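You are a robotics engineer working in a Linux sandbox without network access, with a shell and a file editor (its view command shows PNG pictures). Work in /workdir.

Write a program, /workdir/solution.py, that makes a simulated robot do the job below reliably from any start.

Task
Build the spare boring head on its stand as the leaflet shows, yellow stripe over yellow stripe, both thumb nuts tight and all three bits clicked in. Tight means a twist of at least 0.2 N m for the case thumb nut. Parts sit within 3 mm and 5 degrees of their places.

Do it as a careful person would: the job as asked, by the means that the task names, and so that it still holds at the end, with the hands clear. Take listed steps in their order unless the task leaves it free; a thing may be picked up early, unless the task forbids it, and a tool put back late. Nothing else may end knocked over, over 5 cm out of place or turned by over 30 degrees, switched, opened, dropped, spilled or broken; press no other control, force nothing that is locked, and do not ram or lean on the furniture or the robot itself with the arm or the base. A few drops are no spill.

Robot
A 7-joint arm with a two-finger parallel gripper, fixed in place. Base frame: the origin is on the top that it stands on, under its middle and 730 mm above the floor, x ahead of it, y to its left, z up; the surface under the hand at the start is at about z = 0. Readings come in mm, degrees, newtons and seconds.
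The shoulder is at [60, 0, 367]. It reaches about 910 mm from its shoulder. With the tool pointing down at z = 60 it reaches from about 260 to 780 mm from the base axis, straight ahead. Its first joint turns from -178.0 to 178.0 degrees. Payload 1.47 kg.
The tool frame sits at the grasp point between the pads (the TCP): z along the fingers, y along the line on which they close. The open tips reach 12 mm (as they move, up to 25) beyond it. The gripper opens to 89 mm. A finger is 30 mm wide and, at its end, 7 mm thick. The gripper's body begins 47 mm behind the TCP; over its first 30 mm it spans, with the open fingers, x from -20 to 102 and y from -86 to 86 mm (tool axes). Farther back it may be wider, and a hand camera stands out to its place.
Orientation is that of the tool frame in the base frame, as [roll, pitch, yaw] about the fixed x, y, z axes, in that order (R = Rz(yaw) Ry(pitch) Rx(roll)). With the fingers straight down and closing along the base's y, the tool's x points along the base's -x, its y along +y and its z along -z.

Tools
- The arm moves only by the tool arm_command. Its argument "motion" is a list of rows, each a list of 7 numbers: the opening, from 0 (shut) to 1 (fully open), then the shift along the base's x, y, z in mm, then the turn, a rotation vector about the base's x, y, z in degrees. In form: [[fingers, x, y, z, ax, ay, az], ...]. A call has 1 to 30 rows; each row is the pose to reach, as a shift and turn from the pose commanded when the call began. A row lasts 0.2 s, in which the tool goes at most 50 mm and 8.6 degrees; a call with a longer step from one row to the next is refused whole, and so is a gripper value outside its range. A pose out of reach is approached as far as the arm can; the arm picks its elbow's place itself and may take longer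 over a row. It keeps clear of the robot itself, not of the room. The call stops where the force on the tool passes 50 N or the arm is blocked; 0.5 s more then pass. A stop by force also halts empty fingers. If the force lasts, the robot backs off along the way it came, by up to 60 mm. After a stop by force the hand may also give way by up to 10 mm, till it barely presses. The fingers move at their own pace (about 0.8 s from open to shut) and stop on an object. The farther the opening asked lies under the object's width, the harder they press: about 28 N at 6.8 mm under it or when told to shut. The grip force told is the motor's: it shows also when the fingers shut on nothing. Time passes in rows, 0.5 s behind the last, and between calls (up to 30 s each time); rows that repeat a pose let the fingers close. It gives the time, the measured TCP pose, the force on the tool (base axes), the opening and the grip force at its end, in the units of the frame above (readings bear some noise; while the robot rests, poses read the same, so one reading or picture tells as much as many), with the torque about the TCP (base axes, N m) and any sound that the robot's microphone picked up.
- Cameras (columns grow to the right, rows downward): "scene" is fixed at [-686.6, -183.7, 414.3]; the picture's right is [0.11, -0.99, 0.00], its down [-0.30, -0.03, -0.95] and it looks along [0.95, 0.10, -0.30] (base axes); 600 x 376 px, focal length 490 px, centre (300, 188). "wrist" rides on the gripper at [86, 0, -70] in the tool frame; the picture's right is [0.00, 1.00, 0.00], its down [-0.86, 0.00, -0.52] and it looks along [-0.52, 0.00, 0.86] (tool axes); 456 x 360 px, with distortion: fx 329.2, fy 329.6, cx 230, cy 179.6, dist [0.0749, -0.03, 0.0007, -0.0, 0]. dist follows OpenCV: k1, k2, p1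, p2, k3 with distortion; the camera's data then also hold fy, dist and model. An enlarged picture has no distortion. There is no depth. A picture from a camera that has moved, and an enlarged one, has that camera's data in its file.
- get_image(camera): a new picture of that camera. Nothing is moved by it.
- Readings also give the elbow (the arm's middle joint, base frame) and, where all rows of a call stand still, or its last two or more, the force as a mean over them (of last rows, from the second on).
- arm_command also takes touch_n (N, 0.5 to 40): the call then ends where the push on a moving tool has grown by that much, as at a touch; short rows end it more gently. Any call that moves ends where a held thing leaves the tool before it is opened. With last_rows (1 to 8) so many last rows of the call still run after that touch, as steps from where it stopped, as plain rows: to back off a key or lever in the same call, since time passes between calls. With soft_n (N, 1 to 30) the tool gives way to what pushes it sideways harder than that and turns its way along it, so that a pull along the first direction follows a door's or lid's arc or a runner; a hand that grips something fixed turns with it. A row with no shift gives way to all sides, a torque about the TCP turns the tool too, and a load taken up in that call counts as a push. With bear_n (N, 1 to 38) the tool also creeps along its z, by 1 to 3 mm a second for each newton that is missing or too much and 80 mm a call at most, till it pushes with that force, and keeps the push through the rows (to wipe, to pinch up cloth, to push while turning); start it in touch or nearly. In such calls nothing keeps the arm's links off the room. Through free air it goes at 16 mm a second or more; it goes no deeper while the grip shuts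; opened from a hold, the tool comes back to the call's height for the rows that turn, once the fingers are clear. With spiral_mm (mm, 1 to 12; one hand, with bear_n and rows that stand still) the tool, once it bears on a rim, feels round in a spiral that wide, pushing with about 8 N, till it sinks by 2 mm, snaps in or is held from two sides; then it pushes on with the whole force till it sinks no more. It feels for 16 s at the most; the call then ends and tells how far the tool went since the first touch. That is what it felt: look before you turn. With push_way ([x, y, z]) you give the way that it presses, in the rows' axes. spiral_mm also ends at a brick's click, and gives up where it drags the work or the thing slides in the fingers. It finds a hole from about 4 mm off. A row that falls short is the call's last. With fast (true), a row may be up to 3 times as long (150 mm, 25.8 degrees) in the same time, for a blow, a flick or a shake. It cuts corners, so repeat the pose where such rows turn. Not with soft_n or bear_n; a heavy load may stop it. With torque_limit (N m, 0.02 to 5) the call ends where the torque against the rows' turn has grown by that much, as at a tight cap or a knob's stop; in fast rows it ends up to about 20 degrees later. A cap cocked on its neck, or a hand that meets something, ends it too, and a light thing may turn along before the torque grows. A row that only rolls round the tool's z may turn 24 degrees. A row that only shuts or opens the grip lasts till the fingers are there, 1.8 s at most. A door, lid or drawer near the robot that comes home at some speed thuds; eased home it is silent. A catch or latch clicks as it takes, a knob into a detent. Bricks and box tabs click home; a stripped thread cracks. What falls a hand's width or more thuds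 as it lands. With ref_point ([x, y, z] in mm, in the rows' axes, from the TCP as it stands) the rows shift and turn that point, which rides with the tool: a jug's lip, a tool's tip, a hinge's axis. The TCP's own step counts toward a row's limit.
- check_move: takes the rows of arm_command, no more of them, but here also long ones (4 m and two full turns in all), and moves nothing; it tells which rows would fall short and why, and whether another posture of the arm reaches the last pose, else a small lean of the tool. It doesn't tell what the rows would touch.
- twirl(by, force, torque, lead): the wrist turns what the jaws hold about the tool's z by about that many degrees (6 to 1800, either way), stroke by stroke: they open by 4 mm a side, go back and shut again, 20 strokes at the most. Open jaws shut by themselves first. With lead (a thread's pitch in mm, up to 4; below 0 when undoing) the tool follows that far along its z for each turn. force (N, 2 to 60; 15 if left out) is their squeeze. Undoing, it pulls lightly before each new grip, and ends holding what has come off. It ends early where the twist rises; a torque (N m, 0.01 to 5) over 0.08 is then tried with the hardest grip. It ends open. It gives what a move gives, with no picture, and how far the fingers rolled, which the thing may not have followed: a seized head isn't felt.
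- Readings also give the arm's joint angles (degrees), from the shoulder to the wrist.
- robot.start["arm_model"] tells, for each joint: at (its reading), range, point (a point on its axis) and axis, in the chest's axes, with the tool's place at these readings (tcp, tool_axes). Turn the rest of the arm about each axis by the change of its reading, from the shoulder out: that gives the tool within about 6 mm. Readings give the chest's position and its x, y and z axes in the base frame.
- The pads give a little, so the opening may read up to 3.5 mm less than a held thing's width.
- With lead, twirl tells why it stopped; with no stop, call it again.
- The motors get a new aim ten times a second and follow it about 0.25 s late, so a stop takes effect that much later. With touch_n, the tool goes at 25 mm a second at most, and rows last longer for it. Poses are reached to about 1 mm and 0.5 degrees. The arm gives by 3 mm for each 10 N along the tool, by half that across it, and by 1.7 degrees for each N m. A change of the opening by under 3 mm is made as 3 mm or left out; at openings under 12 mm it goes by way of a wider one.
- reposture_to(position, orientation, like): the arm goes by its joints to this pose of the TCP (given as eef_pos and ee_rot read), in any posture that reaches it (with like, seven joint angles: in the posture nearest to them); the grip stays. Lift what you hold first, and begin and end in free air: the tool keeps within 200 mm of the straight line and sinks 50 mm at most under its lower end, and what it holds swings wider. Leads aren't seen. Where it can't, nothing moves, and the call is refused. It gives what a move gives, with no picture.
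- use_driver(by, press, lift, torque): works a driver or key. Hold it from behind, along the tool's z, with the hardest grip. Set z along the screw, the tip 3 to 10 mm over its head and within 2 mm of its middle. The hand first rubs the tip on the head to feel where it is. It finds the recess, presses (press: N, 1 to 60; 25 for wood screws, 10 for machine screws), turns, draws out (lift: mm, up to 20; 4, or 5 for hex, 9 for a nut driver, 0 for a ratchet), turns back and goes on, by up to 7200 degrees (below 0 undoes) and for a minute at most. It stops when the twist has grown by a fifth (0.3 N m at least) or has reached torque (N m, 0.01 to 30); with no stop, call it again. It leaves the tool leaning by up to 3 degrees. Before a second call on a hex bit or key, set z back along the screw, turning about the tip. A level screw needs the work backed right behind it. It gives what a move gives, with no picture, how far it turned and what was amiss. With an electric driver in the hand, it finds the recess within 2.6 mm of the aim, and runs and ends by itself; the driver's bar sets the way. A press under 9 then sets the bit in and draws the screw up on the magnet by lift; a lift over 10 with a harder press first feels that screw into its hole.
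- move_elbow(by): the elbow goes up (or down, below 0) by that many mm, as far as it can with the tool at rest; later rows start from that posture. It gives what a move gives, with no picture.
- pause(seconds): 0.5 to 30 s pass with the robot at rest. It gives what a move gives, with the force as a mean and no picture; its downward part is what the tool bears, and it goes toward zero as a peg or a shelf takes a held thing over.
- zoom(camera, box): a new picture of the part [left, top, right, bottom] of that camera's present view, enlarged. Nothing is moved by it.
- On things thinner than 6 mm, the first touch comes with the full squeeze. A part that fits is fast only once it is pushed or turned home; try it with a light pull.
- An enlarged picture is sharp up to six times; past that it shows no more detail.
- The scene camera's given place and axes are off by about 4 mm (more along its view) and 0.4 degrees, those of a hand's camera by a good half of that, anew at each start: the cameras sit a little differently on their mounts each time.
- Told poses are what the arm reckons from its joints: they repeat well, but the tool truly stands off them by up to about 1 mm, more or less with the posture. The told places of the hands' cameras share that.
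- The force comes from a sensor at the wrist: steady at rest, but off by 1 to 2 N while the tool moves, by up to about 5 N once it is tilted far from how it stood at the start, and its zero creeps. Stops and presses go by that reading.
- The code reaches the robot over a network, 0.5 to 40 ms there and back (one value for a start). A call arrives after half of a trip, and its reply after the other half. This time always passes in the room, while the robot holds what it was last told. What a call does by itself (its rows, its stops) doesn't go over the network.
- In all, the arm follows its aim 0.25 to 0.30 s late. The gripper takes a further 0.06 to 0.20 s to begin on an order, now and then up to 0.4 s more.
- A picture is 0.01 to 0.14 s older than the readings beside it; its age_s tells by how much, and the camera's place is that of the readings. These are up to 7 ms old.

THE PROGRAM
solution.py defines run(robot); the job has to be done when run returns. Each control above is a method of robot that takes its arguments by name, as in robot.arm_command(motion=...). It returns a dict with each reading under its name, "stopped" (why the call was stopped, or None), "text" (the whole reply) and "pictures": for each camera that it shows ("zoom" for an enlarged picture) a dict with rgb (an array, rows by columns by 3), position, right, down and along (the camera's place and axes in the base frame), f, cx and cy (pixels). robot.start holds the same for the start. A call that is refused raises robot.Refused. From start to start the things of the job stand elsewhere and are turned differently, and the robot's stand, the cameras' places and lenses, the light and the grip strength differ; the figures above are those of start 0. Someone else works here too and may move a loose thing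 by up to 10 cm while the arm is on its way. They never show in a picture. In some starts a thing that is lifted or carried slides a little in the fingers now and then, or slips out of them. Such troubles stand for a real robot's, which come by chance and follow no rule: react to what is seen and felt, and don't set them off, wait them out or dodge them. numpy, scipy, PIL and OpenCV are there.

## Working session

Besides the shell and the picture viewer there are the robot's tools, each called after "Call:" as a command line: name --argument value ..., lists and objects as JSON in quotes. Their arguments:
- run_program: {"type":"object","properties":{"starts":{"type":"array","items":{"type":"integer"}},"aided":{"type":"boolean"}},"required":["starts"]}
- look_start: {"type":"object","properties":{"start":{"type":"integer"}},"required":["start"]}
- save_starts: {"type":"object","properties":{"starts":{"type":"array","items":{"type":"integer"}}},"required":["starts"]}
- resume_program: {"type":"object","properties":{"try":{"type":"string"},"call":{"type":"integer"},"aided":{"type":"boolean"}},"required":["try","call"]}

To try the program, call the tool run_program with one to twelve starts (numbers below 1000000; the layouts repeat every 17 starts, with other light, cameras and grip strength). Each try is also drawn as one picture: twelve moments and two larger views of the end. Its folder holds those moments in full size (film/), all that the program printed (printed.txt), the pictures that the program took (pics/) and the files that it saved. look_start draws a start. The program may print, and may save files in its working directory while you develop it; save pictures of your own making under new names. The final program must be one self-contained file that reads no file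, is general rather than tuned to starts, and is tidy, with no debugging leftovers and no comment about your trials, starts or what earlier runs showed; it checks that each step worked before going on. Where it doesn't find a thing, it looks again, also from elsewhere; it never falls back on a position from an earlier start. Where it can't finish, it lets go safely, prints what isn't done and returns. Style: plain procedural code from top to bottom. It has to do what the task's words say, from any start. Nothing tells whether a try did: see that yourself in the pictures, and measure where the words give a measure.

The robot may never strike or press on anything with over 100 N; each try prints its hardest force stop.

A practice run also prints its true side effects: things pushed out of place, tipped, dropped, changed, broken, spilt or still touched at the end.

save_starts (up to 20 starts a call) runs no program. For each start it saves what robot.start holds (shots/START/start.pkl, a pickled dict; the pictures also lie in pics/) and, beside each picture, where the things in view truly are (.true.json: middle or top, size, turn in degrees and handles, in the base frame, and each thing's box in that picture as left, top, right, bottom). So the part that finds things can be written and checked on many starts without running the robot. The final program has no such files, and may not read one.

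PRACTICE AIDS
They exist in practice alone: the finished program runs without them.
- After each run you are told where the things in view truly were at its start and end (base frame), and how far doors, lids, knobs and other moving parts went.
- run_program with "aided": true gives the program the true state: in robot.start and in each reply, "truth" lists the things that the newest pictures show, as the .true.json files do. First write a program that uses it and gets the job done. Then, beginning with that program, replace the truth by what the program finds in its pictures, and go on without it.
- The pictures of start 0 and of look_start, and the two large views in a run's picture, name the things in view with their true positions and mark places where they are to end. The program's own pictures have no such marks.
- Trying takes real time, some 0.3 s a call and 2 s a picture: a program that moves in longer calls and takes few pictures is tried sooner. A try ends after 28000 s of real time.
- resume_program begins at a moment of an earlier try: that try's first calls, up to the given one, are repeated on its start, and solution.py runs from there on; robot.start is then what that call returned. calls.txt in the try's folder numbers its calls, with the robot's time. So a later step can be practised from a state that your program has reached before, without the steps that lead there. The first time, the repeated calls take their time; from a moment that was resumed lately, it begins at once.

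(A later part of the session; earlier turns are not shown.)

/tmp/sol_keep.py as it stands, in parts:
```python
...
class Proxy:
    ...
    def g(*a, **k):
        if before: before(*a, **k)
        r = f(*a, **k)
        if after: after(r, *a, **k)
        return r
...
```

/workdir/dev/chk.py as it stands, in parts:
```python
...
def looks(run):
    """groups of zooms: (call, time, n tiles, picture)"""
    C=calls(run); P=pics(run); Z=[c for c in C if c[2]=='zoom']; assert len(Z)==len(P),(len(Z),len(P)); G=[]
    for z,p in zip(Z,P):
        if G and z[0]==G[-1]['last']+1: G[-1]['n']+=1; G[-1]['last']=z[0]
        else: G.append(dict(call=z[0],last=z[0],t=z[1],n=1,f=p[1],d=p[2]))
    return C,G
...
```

View /tmp/m.png

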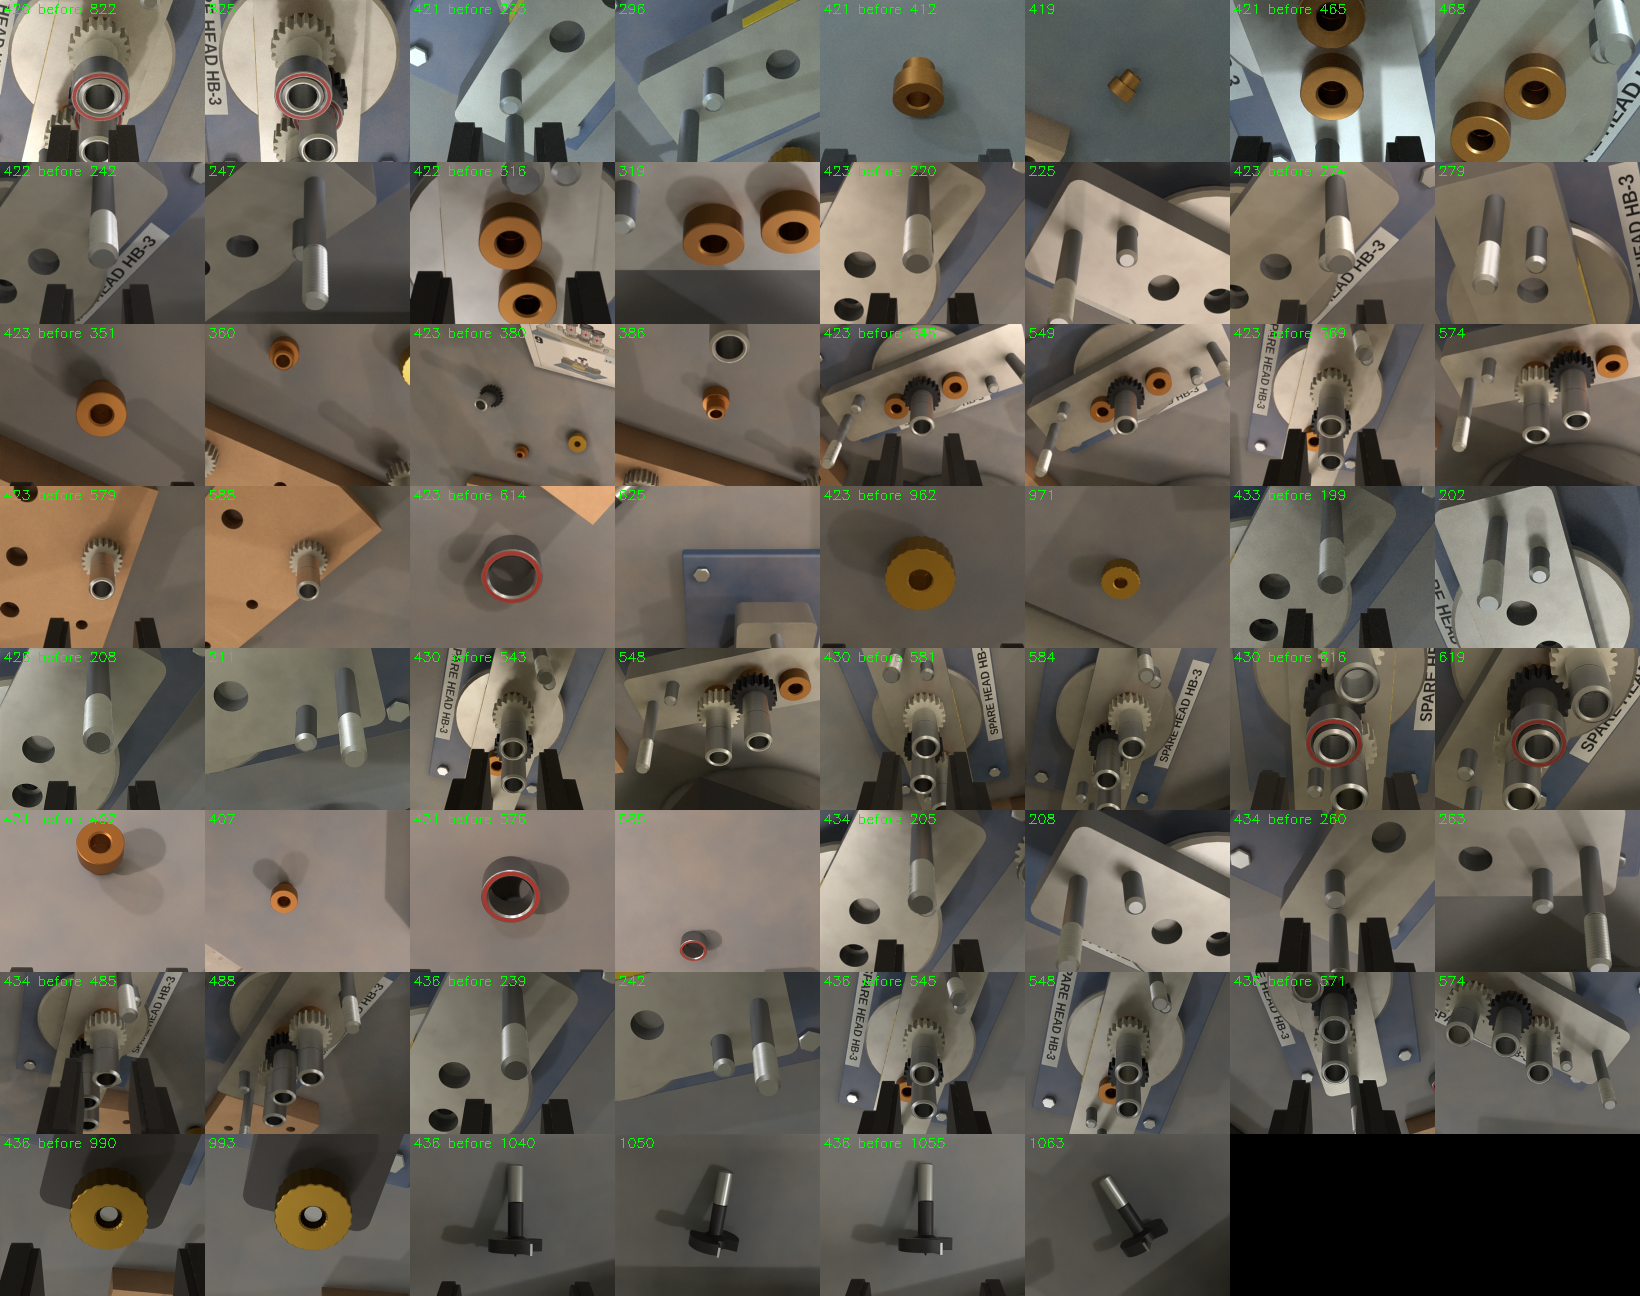

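Call:
run_program --starts '[427,428,429,432,435,437]'

```text
start 427: the program ran to its end; ended at 1416 s after 1026 calls; force stops 0; side effects: none; picture: runs/058_start427/film.png
truly, at the start (base frame, mm): bronze bush middle [837.0, 181.0, 9.0], turned 68.0 degrees; side spindle middle [471.0, 75.0, 30.0], turned -169.0 degrees; needle bearing middle [365.0, 46.0, 6.0], turned -42.0 degrees; bronze bush middle [602.0, 285.0, 9.0], turned 49.0 degrees; drive spindle middle [685.0, 72.0, 34.0], turned -57.0 degrees; bronze bush middle [512.0, 128.0, 9.0], turned 84.0 degrees; side spindle middle [612.0, 323.0, 30.0], turned 179.0 degrees; dowel pin middle [709.0, 34.0, 14.0], turned -32.0 degrees; dowel pin middle [377.0, 94.0, 24.0], turned -167.0 degrees; gear case middle [190.0, 306.0, 20.0], turned 150.0 degrees; case thumb nut middle [745.0, 302.0, 9.0], turned -126.0 degrees; case thumb nut middle [832.0, 223.0, 9.0], turned -84.0 degrees; dowel drill middle [225.0, 123.0, 34.0], turned 87.0 degrees; hinge cup bit middle [27.0, 237.0, 12.0], turned -160.0 degrees; spindle holder middle [655.0, 187.0, 14.0], turned -180.0 degrees
truly, at the end (base frame, mm): side spindle middle [376.0, 145.0, 80.0], turned 133.0 degrees; drive spindle middle [400.0, 139.0, 75.0], turned -40.0 degrees; side spindle middle [424.0, 145.0, 80.0], turned 164.0 degrees; gear case middle [400.0, 142.0, 76.0], turned 180.0 degrees; case thumb nut middle [332.0, 142.0, 105.0], turned -97.0 degrees; case thumb nut middle [468.0, 142.0, 105.0], turned -5.0 degrees; dowel drill middle [376.0, 145.0, 120.0], turned 27.0 degrees; hinge cup bit middle [400.0, 139.0, 120.0], turned -5.0 degrees; dowel drill middle [424.0, 145.0, 120.0], turned 96.0 degrees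; leaflet middle [403.0, -156.0, 133.0], turned -173.0 degrees; spindle holder middle [655.0, 187.0, 14.0], turned -180.0 degrees; bit holder middle [171.0, 125.0, 11.0], turned 177.0 degrees
The boring head is built.

start 428: the program ran to its end; ended at 1468 s after 1005 calls; force stops 0; side effects: none; picture: runs/058_start428/film.png
truly, at the start (base frame, mm): bronze bush middle [251.0, -463.0, 9.0], turned -126.0 degrees; side spindle middle [259.0, -535.0, 30.0], turned 162.0 degrees; needle bearing middle [137.0, -383.0, 6.0], turned -148.0 degrees; bronze bush middle [370.0, -376.0, 9.0], turned 157.0 degrees; drive spindle middle [412.0, -662.0, 34.0], turned -149.0 degrees; needle bearing middle [12.0, -305.0, 6.0], turned -161.0 degrees; bronze bush middle [337.0, -528.0, 9.0], turned 70.0 degrees; side spindle middle [587.0, -588.0, 30.0], turned -65.0 degrees; needle bearing middle [-40.0, -231.0, 6.0], turned -89.0 degrees; gear case middle [207.0, -51.0, 20.0], turned 145.0 degrees; case thumb nut middle [261.0, -651.0, 9.0], turned 2.0 degrees; case thumb nut middle [531.0, -636.0, 9.0], turned 95.0 degrees; hinge cup bit middle [204.0, -164.0, 12.0], turned 132.0 degrees
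truly, at the end (base frame, mm): drive spindle middle [240.0, -326.0, 75.0], turned -58.0 degrees; side spindle middle [261.0, -338.0, 80.0], turned 93.0 degrees; gear case middle [242.0, -323.0, 76.0], turned 135.0 degrees; case thumb nut middle [290.0, -372.0, 105.0], turned 90.0 degrees; case thumb nut middle [194.0, -276.0, 105.0], turned 152.0 degrees; dowel drill middle [227.0, -304.0, 120.0], turned 39.0 degrees; hinge cup bit middle [240.0, -326.0, 120.0], turned -37.0 degrees; dowel drill middle [261.0, -338.0, 120.0], turned 61.0 degrees; spindle holder middle [454.0, -472.0, 14.0], turned 135.0 degrees; leaflet middle [-46.0, -455.0, 133.0], turned 138.0 degrees; bit holder middle [47.0, -199.0, 11.0], turned 136.0 degrees
The boring head is built.

start 429: the program ran to its end; ended at 1366 s after 963 calls; force stops 0; side effects: none; picture: runs/058_start429/film.png
truly, at the start (base frame, mm): bronze bush middle [518.0, 4.0, 9.0], turned 127.0 degrees; needle bearing middle [213.0, -339.0, 6.0], turned -151.0 degrees; bronze bush middle [447.0, -82.0, 9.0], turned -150.0 degrees; needle bearing middle [6.0, -206.0, 6.0], turned -116.0 degrees; bronze bush middle [303.0, -170.0, 9.0], turned -101.0 degrees; side spindle middle [457.0, -13.0, 30.0], turned -62.0 degrees; needle bearing middle [79.0, -413.0, 6.0], turned -160.0 degrees; gear case middle [-147.0, -267.0, 20.0], turned -48.0 degrees; case thumb nut middle [299.0, -209.0, 9.0], turned 172.0 degrees; dowel drill middle [71.0, -288.0, 34.0], turned 123.0 degrees; hinge cup bit middle [168.0, -301.0, 12.0], turned 51.0 degrees; dowel drill middle [25.0, -317.0, 34.0], turned 123.0 degrees; leaflet middle [453.0, -310.0, 133.0], turned -135.0 degrees
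truly, at the end (base frame, mm): side spindle middle [232.0, -128.0, 80.0], turned -165.0 degrees; drive spindle middle [220.0, -149.0, 75.0], turned -35.0 degrees; side spindle middle [199.0, -162.0, 80.0], turned -32.0 degrees; gear case middle [218.0, -147.0, 76.0], turned -135.0 degrees; case thumb nut middle [266.0, -99.0, 105.0], turned -118.0 degrees; case thumb nut middle [170.0, -195.0, 105.0], turned 124.0 degrees; dowel drill middle [199.0, -162.0, 120.0], turned 152.0 degrees; hinge cup bit middle [220.0, -149.0, 120.0], turned 44.0 degrees; dowel drill middle [232.0, -128.0, 120.0], turned -133.0 degrees; leaflet middle [453.0, -310.0, 133.0], turned -135.0 degrees; spindle holder middle [366.0, 65.0, 14.0], turned -135.0 degrees; bit holder middle [25.0, -317.0, 11.0], turned -147.0 degrees
The boring head is built.

start 432: the program ran to its end; ended at 1475 s after 1121 calls; force stops 0; side effects: none; picture: runs/058_start432/film.png
truly, at the start (base frame, mm): bronze bush middle [326.0, 124.0, 9.0], turned 148.0 degrees; side spindle middle [350.0, 285.0, 30.0], turned -48.0 degrees; needle bearing middle [358.0, -321.0, 6.0], turned 10.0 degrees; drive spindle middle [399.0, -48.0, 34.0], turned 11.0 degrees; needle bearing middle [372.0, -146.0, 6.0], turned -11.0 degrees; bronze bush middle [360.0, 51.0, 9.0], turned 93.0 degrees; side spindle middle [359.0, 11.0, 30.0], turned -119.0 degrees; needle bearing middle [400.0, 2.0, 6.0], turned 80.0 degrees; dowel pin middle [349.0, 183.0, 14.0], turned 156.0 degrees; dowel pin middle [203.0, 121.0, 14.0], turned -173.0 degrees; gear case middle [78.0, -229.0, 20.0], turned -96.0 degrees; case thumb nut middle [327.0, 229.0, 9.0], turned 125.0 degrees; dowel drill middle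 [282.0, -161.0, 34.0], turned -175.0 degrees; hinge cup bit middle [160.0, -285.0, 12.0], turned -113.0 degrees; dowel drill middle [286.0, -215.0, 34.0], turned -175.0 degrees; leaflet middle [560.0, -25.0, 133.0], turned -83.0 degrees
truly, at the end (base frame, mm): side spindle middle [255.0, 24.0, 80.0], turned 2.0 degrees; drive spindle middle [261.0, 0.0, 75.0], turned 72.0 degrees; side spindle middle [255.0, -24.0, 80.0], turned -103.0 degrees; gear case middle [258.0, 0.0, 76.0], turned -90.0 degrees; case thumb nut middle [258.0, 68.0, 105.0], turned 180.0 degrees; case thumb nut middle [258.0, -68.0, 105.0], turned -171.0 degrees; dowel drill middle [255.0, -24.0, 120.0], turned -152.0 degrees; hinge cup bit middle [261.0, 0.0, 120.0], turned -98.0 degrees; dowel drill middle [255.0, 24.0, 120.0], turned -76.0 degrees; bit holder middle [286.0, -215.0, 11.0], turned -85.0 degrees; leaflet middle [560.0, -25.0, 133.0], turned -83.0 degrees; spindle holder middle [213.0, 255.0, 14.0], turned -90.0 degrees
The boring head is built.

start 435: the program ran to its end; ended at 1474 s after 1126 calls; force stops 0; side effects: none; picture: runs/058_start435/film.png
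truly, at the start (base frame, mm): bronze bush middle [561.0, -359.0, 9.0], turned -27.0 degrees; side spindle middle [632.0, -385.0, 30.0], turned 29.0 degrees; needle bearing middle [408.0, -391.0, 6.0], turned 111.0 degrees; bronze bush middle [476.0, -317.0, 19.0], turned 13.0 degrees; drive spindle middle [805.0, -118.0, 34.0], turned 106.0 degrees; needle bearing middle [35.0, -302.0, 6.0], turned 33.0 degrees; bronze bush middle [633.0, -112.0, 9.0], turned -25.0 degrees; side spindle middle [353.0, -376.0, 30.0], turned -33.0 degrees; needle bearing middle [69.0, -396.0, 6.0], turned -77.0 degrees; dowel pin middle [592.0, -358.0, 14.0], turned -62.0 degrees; dowel pin middle [580.0, -324.0, 14.0], turned -56.0 degrees; gear case middle [253.0, -59.0, 20.0], turned -154.0 degrees; case thumb nut middle [659.0, -301.0, 9.0], turned 3.0 degrees; case thumb nut middle [590.0, -66.0, 9.0], turned 97.0 degrees; dowel drill middle [212.0, -336.0, 34.0], turned 71.0 degrees; hinge cup bit middle [141.0, -178.0, 12.0], turned 22.0 degrees
truly, at the end (base frame, mm): side spindle middle [424.0, -255.0, 80.0], turned 83.0 degrees; drive spindle middle [400.0, -261.0, 75.0], turned 123.0 degrees; side spindle middle [376.0, -255.0, 80.0], turned 6.0 degrees; gear case middle [401.0, -258.0, 76.0], turned 180.0 degrees; case thumb nut middle [332.0, -258.0, 105.0], turned 75.0 degrees; case thumb nut middle [468.0, -258.0, 105.0], turned 115.0 degrees; dowel drill middle [376.0, -255.0, 120.0], turned 102.0 degrees; hinge cup bit middle [400.0, -261.0, 120.0], turned 14.0 degrees; dowel drill middle [424.0, -255.0, 120.0], turned 101.0 degrees; spindle holder middle [655.0, -213.0, 14.0], turned -180.0 degrees; leaflet middle [349.0, -570.0, 133.0], turned -176.0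 degrees; bit holder middle [161.0, -319.0, 11.0], turned 161.0 degrees
The boring head is built.

start 437: the program ran to its end; ended at 1891 s after 1311 calls; force stops 0; side effects: none; picture: runs/058_start437/film.png
truly, at the start (base frame, mm): bronze bush middle [285.0, 733.0, 9.0], turned -112.0 degrees; side spindle middle [377.0, 487.0, 30.0], turned -59.0 degrees; needle bearing middle [172.0, 199.0, 6.0], turned -24.0 degrees; bronze bush middle [281.0, 535.0, 9.0], turned -63.0 degrees; drive spindle middle [373.0, 695.0, 34.0], turned 84.0 degrees; needle bearing middle [193.0, 140.0, 6.0], turned 67.0 degrees; bronze bush middle [163.0, 722.0, 9.0], turned 175.0 degrees; side spindle middle [105.0, 710.0, 30.0], turned 87.0 degrees; needle bearing middle [373.0, 230.0, 6.0], turned 131.0 degrees; dowel pin middle [211.0, 511.0, 9.0], turned -178.0 degrees; dowel pin middle [229.0, 511.0, 4.0], turned -100.0 degrees; gear case middle [60.0, 265.0, 20.0], turned -93.0 degrees; case thumb nut middle [409.0, 434.0, 9.0], turned -148.0 degrees; case thumb nut middle [210.0, 540.0, 9.0], turned -172.0 degrees; dowel drill middle [292.0, 241.0, 34.0], turned 176.0 degrees; hinge cup bit middle [402.0, 286.0, 12.0], turned -78.0 degrees
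truly, at the end (base frame, mm): side spindle middle [255.0, 376.0, 80.0], turned -42.0 degrees; drive spindle middle [261.0, 400.0, 75.0], turned 75.0 degrees; side spindle middle [255.0, 424.0, 80.0], turned 104.0 degrees; gear case middle [258.0, 400.0, 76.0], turned -90.0 degrees; case thumb nut middle [258.0, 468.0, 105.0], turned -77.0 degrees; case thumb nut middle [258.0, 332.0, 105.0], turned -125.0 degrees; dowel drill middle [255.0, 376.0, 120.0], turned -170.0 degrees; hinge cup bit middle [261.0, 400.0, 120.0], turned 88.0 degrees; dowel drill middle [255.0, 424.0, 120.0], turned -149.0 degrees; spindle holder middle [108.0, 555.0, 14.0], turned -96.0 degrees; bit holder middle [288.0, 187.0, 11.0], turned -94.0 degrees; leaflet middle [564.0, 339.0, 133.0], turned -85.0 degrees
The boring head is built.
```

```bash
cd /workdir && cmp solution.py bak/clean_056.py && cmp solution.py runs/058_start437/solution.py && echo "same file as tried"; grep -n -E "print\(|open\(|pickle|truth|RESUME|/workdir" solution.py; rm -f /tmp/m.png; python3 dev/eps.py 058; python3 - <<'E'
exec(open('/workdir/dev/chk.py').read())
for r in sorted(glob.glob('/workdir/runs/058_*')):
    C,G=looks(r.split('/')[-1]); print(r[-3:],'wide views',[g['call'] for g in G if g['n']==4 and g['t']>220])
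E
```

```text
same file as tried
2296:        print("Not done: the stand and its leaflet were not found, so nothing was built.")
2303:    print("Not done: " + ", ".join(seat["kind"] for seat in seats) if seats else "The boring head is built.")
427 199 [449. 130.  64.] ar 2
428 222 [ 269. -367.   64.] ar 2
429 245 [ 173. -174.   64.] arrr 4
429 281 [ 219. -149.   61.] ar 2
429 307 [517.   5.  10.] aaaaaaar 8
429 433 [ 219. -149.   85.] ar 2
429 682 [ 217. -147.  116.] ar 2
432 292 [245. -50.  63.] ar 2
432 609 [254.  25.  87.] ar 2
435 220 [ 449. -269.   64.] ar 2
435 349 [ 560. -357.   10.] aaaaaaar 8
435 524 [ 423. -254.   87.] ar 2
437 623 [535.   0.  10.] aaaaaaar 8
437 644 [482. -18.  10.] ar 2
437 1055 [258. 400. 116.] ar 2
427 wide views [703]
428 wide views [703]
429 wide views [313, 318, 323, 328, 656]
432 wide views [830]
435 wide views [354, 359, 364, 369, 801]
437 wide views [628, 633, 638, 1027]
```

View /tmp/m.png

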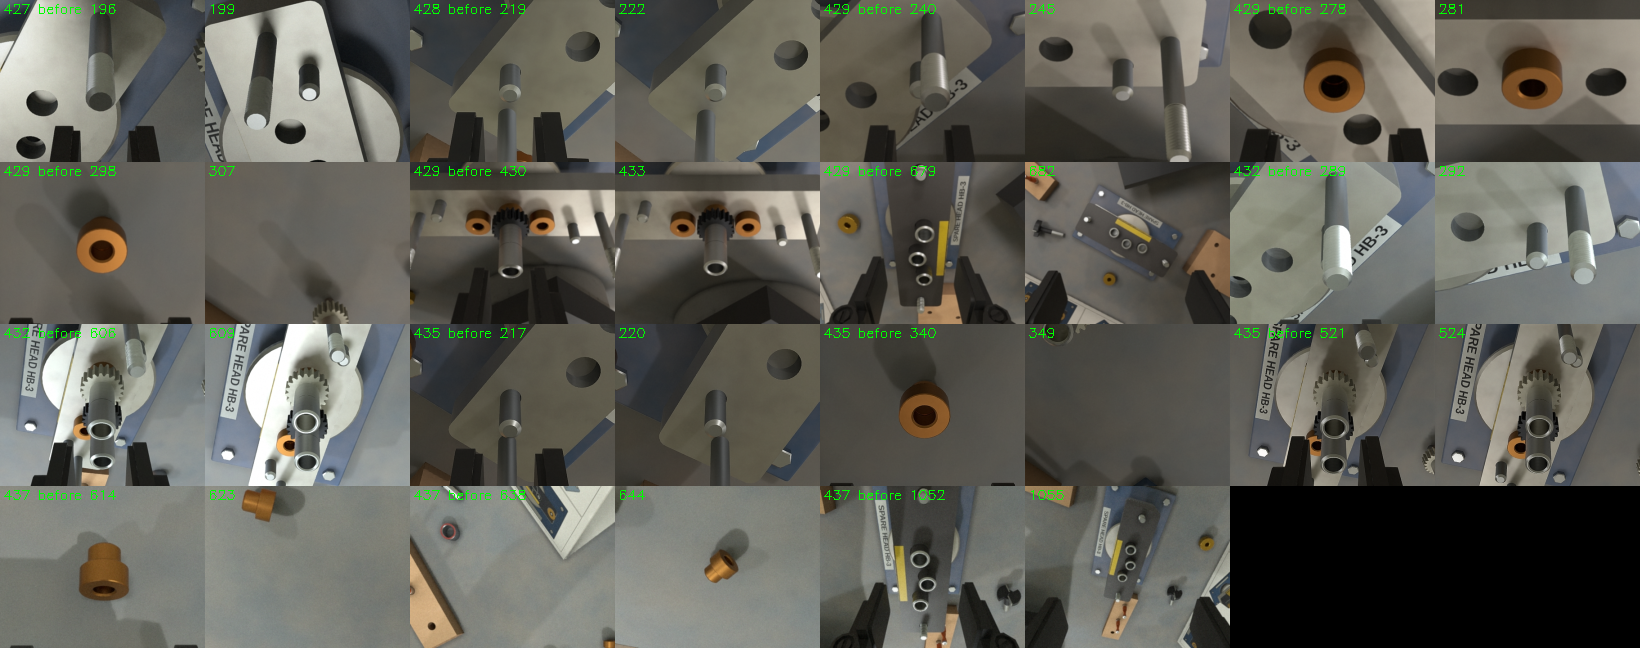

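```bash
cd /workdir && cmp solution.py bak/clean_056.py && echo identical && python3 -m py_compile solution.py && echo compiles && wc -l solution.py && grep -nE "open\(|pickle|np\.load|imread|imwrite|truth" solution.py; grep -n "^import\|^from\|^def run" solution.py
```

```text
identical
compiles
2303 solution.py
5:import functools
6:import itertools
7:import re
9:import cv2
10:import numpy as np
11:from scipy import ndimage, optimize
12:from scipy.spatial.transform import Rotation
2293:def run(robot):
```

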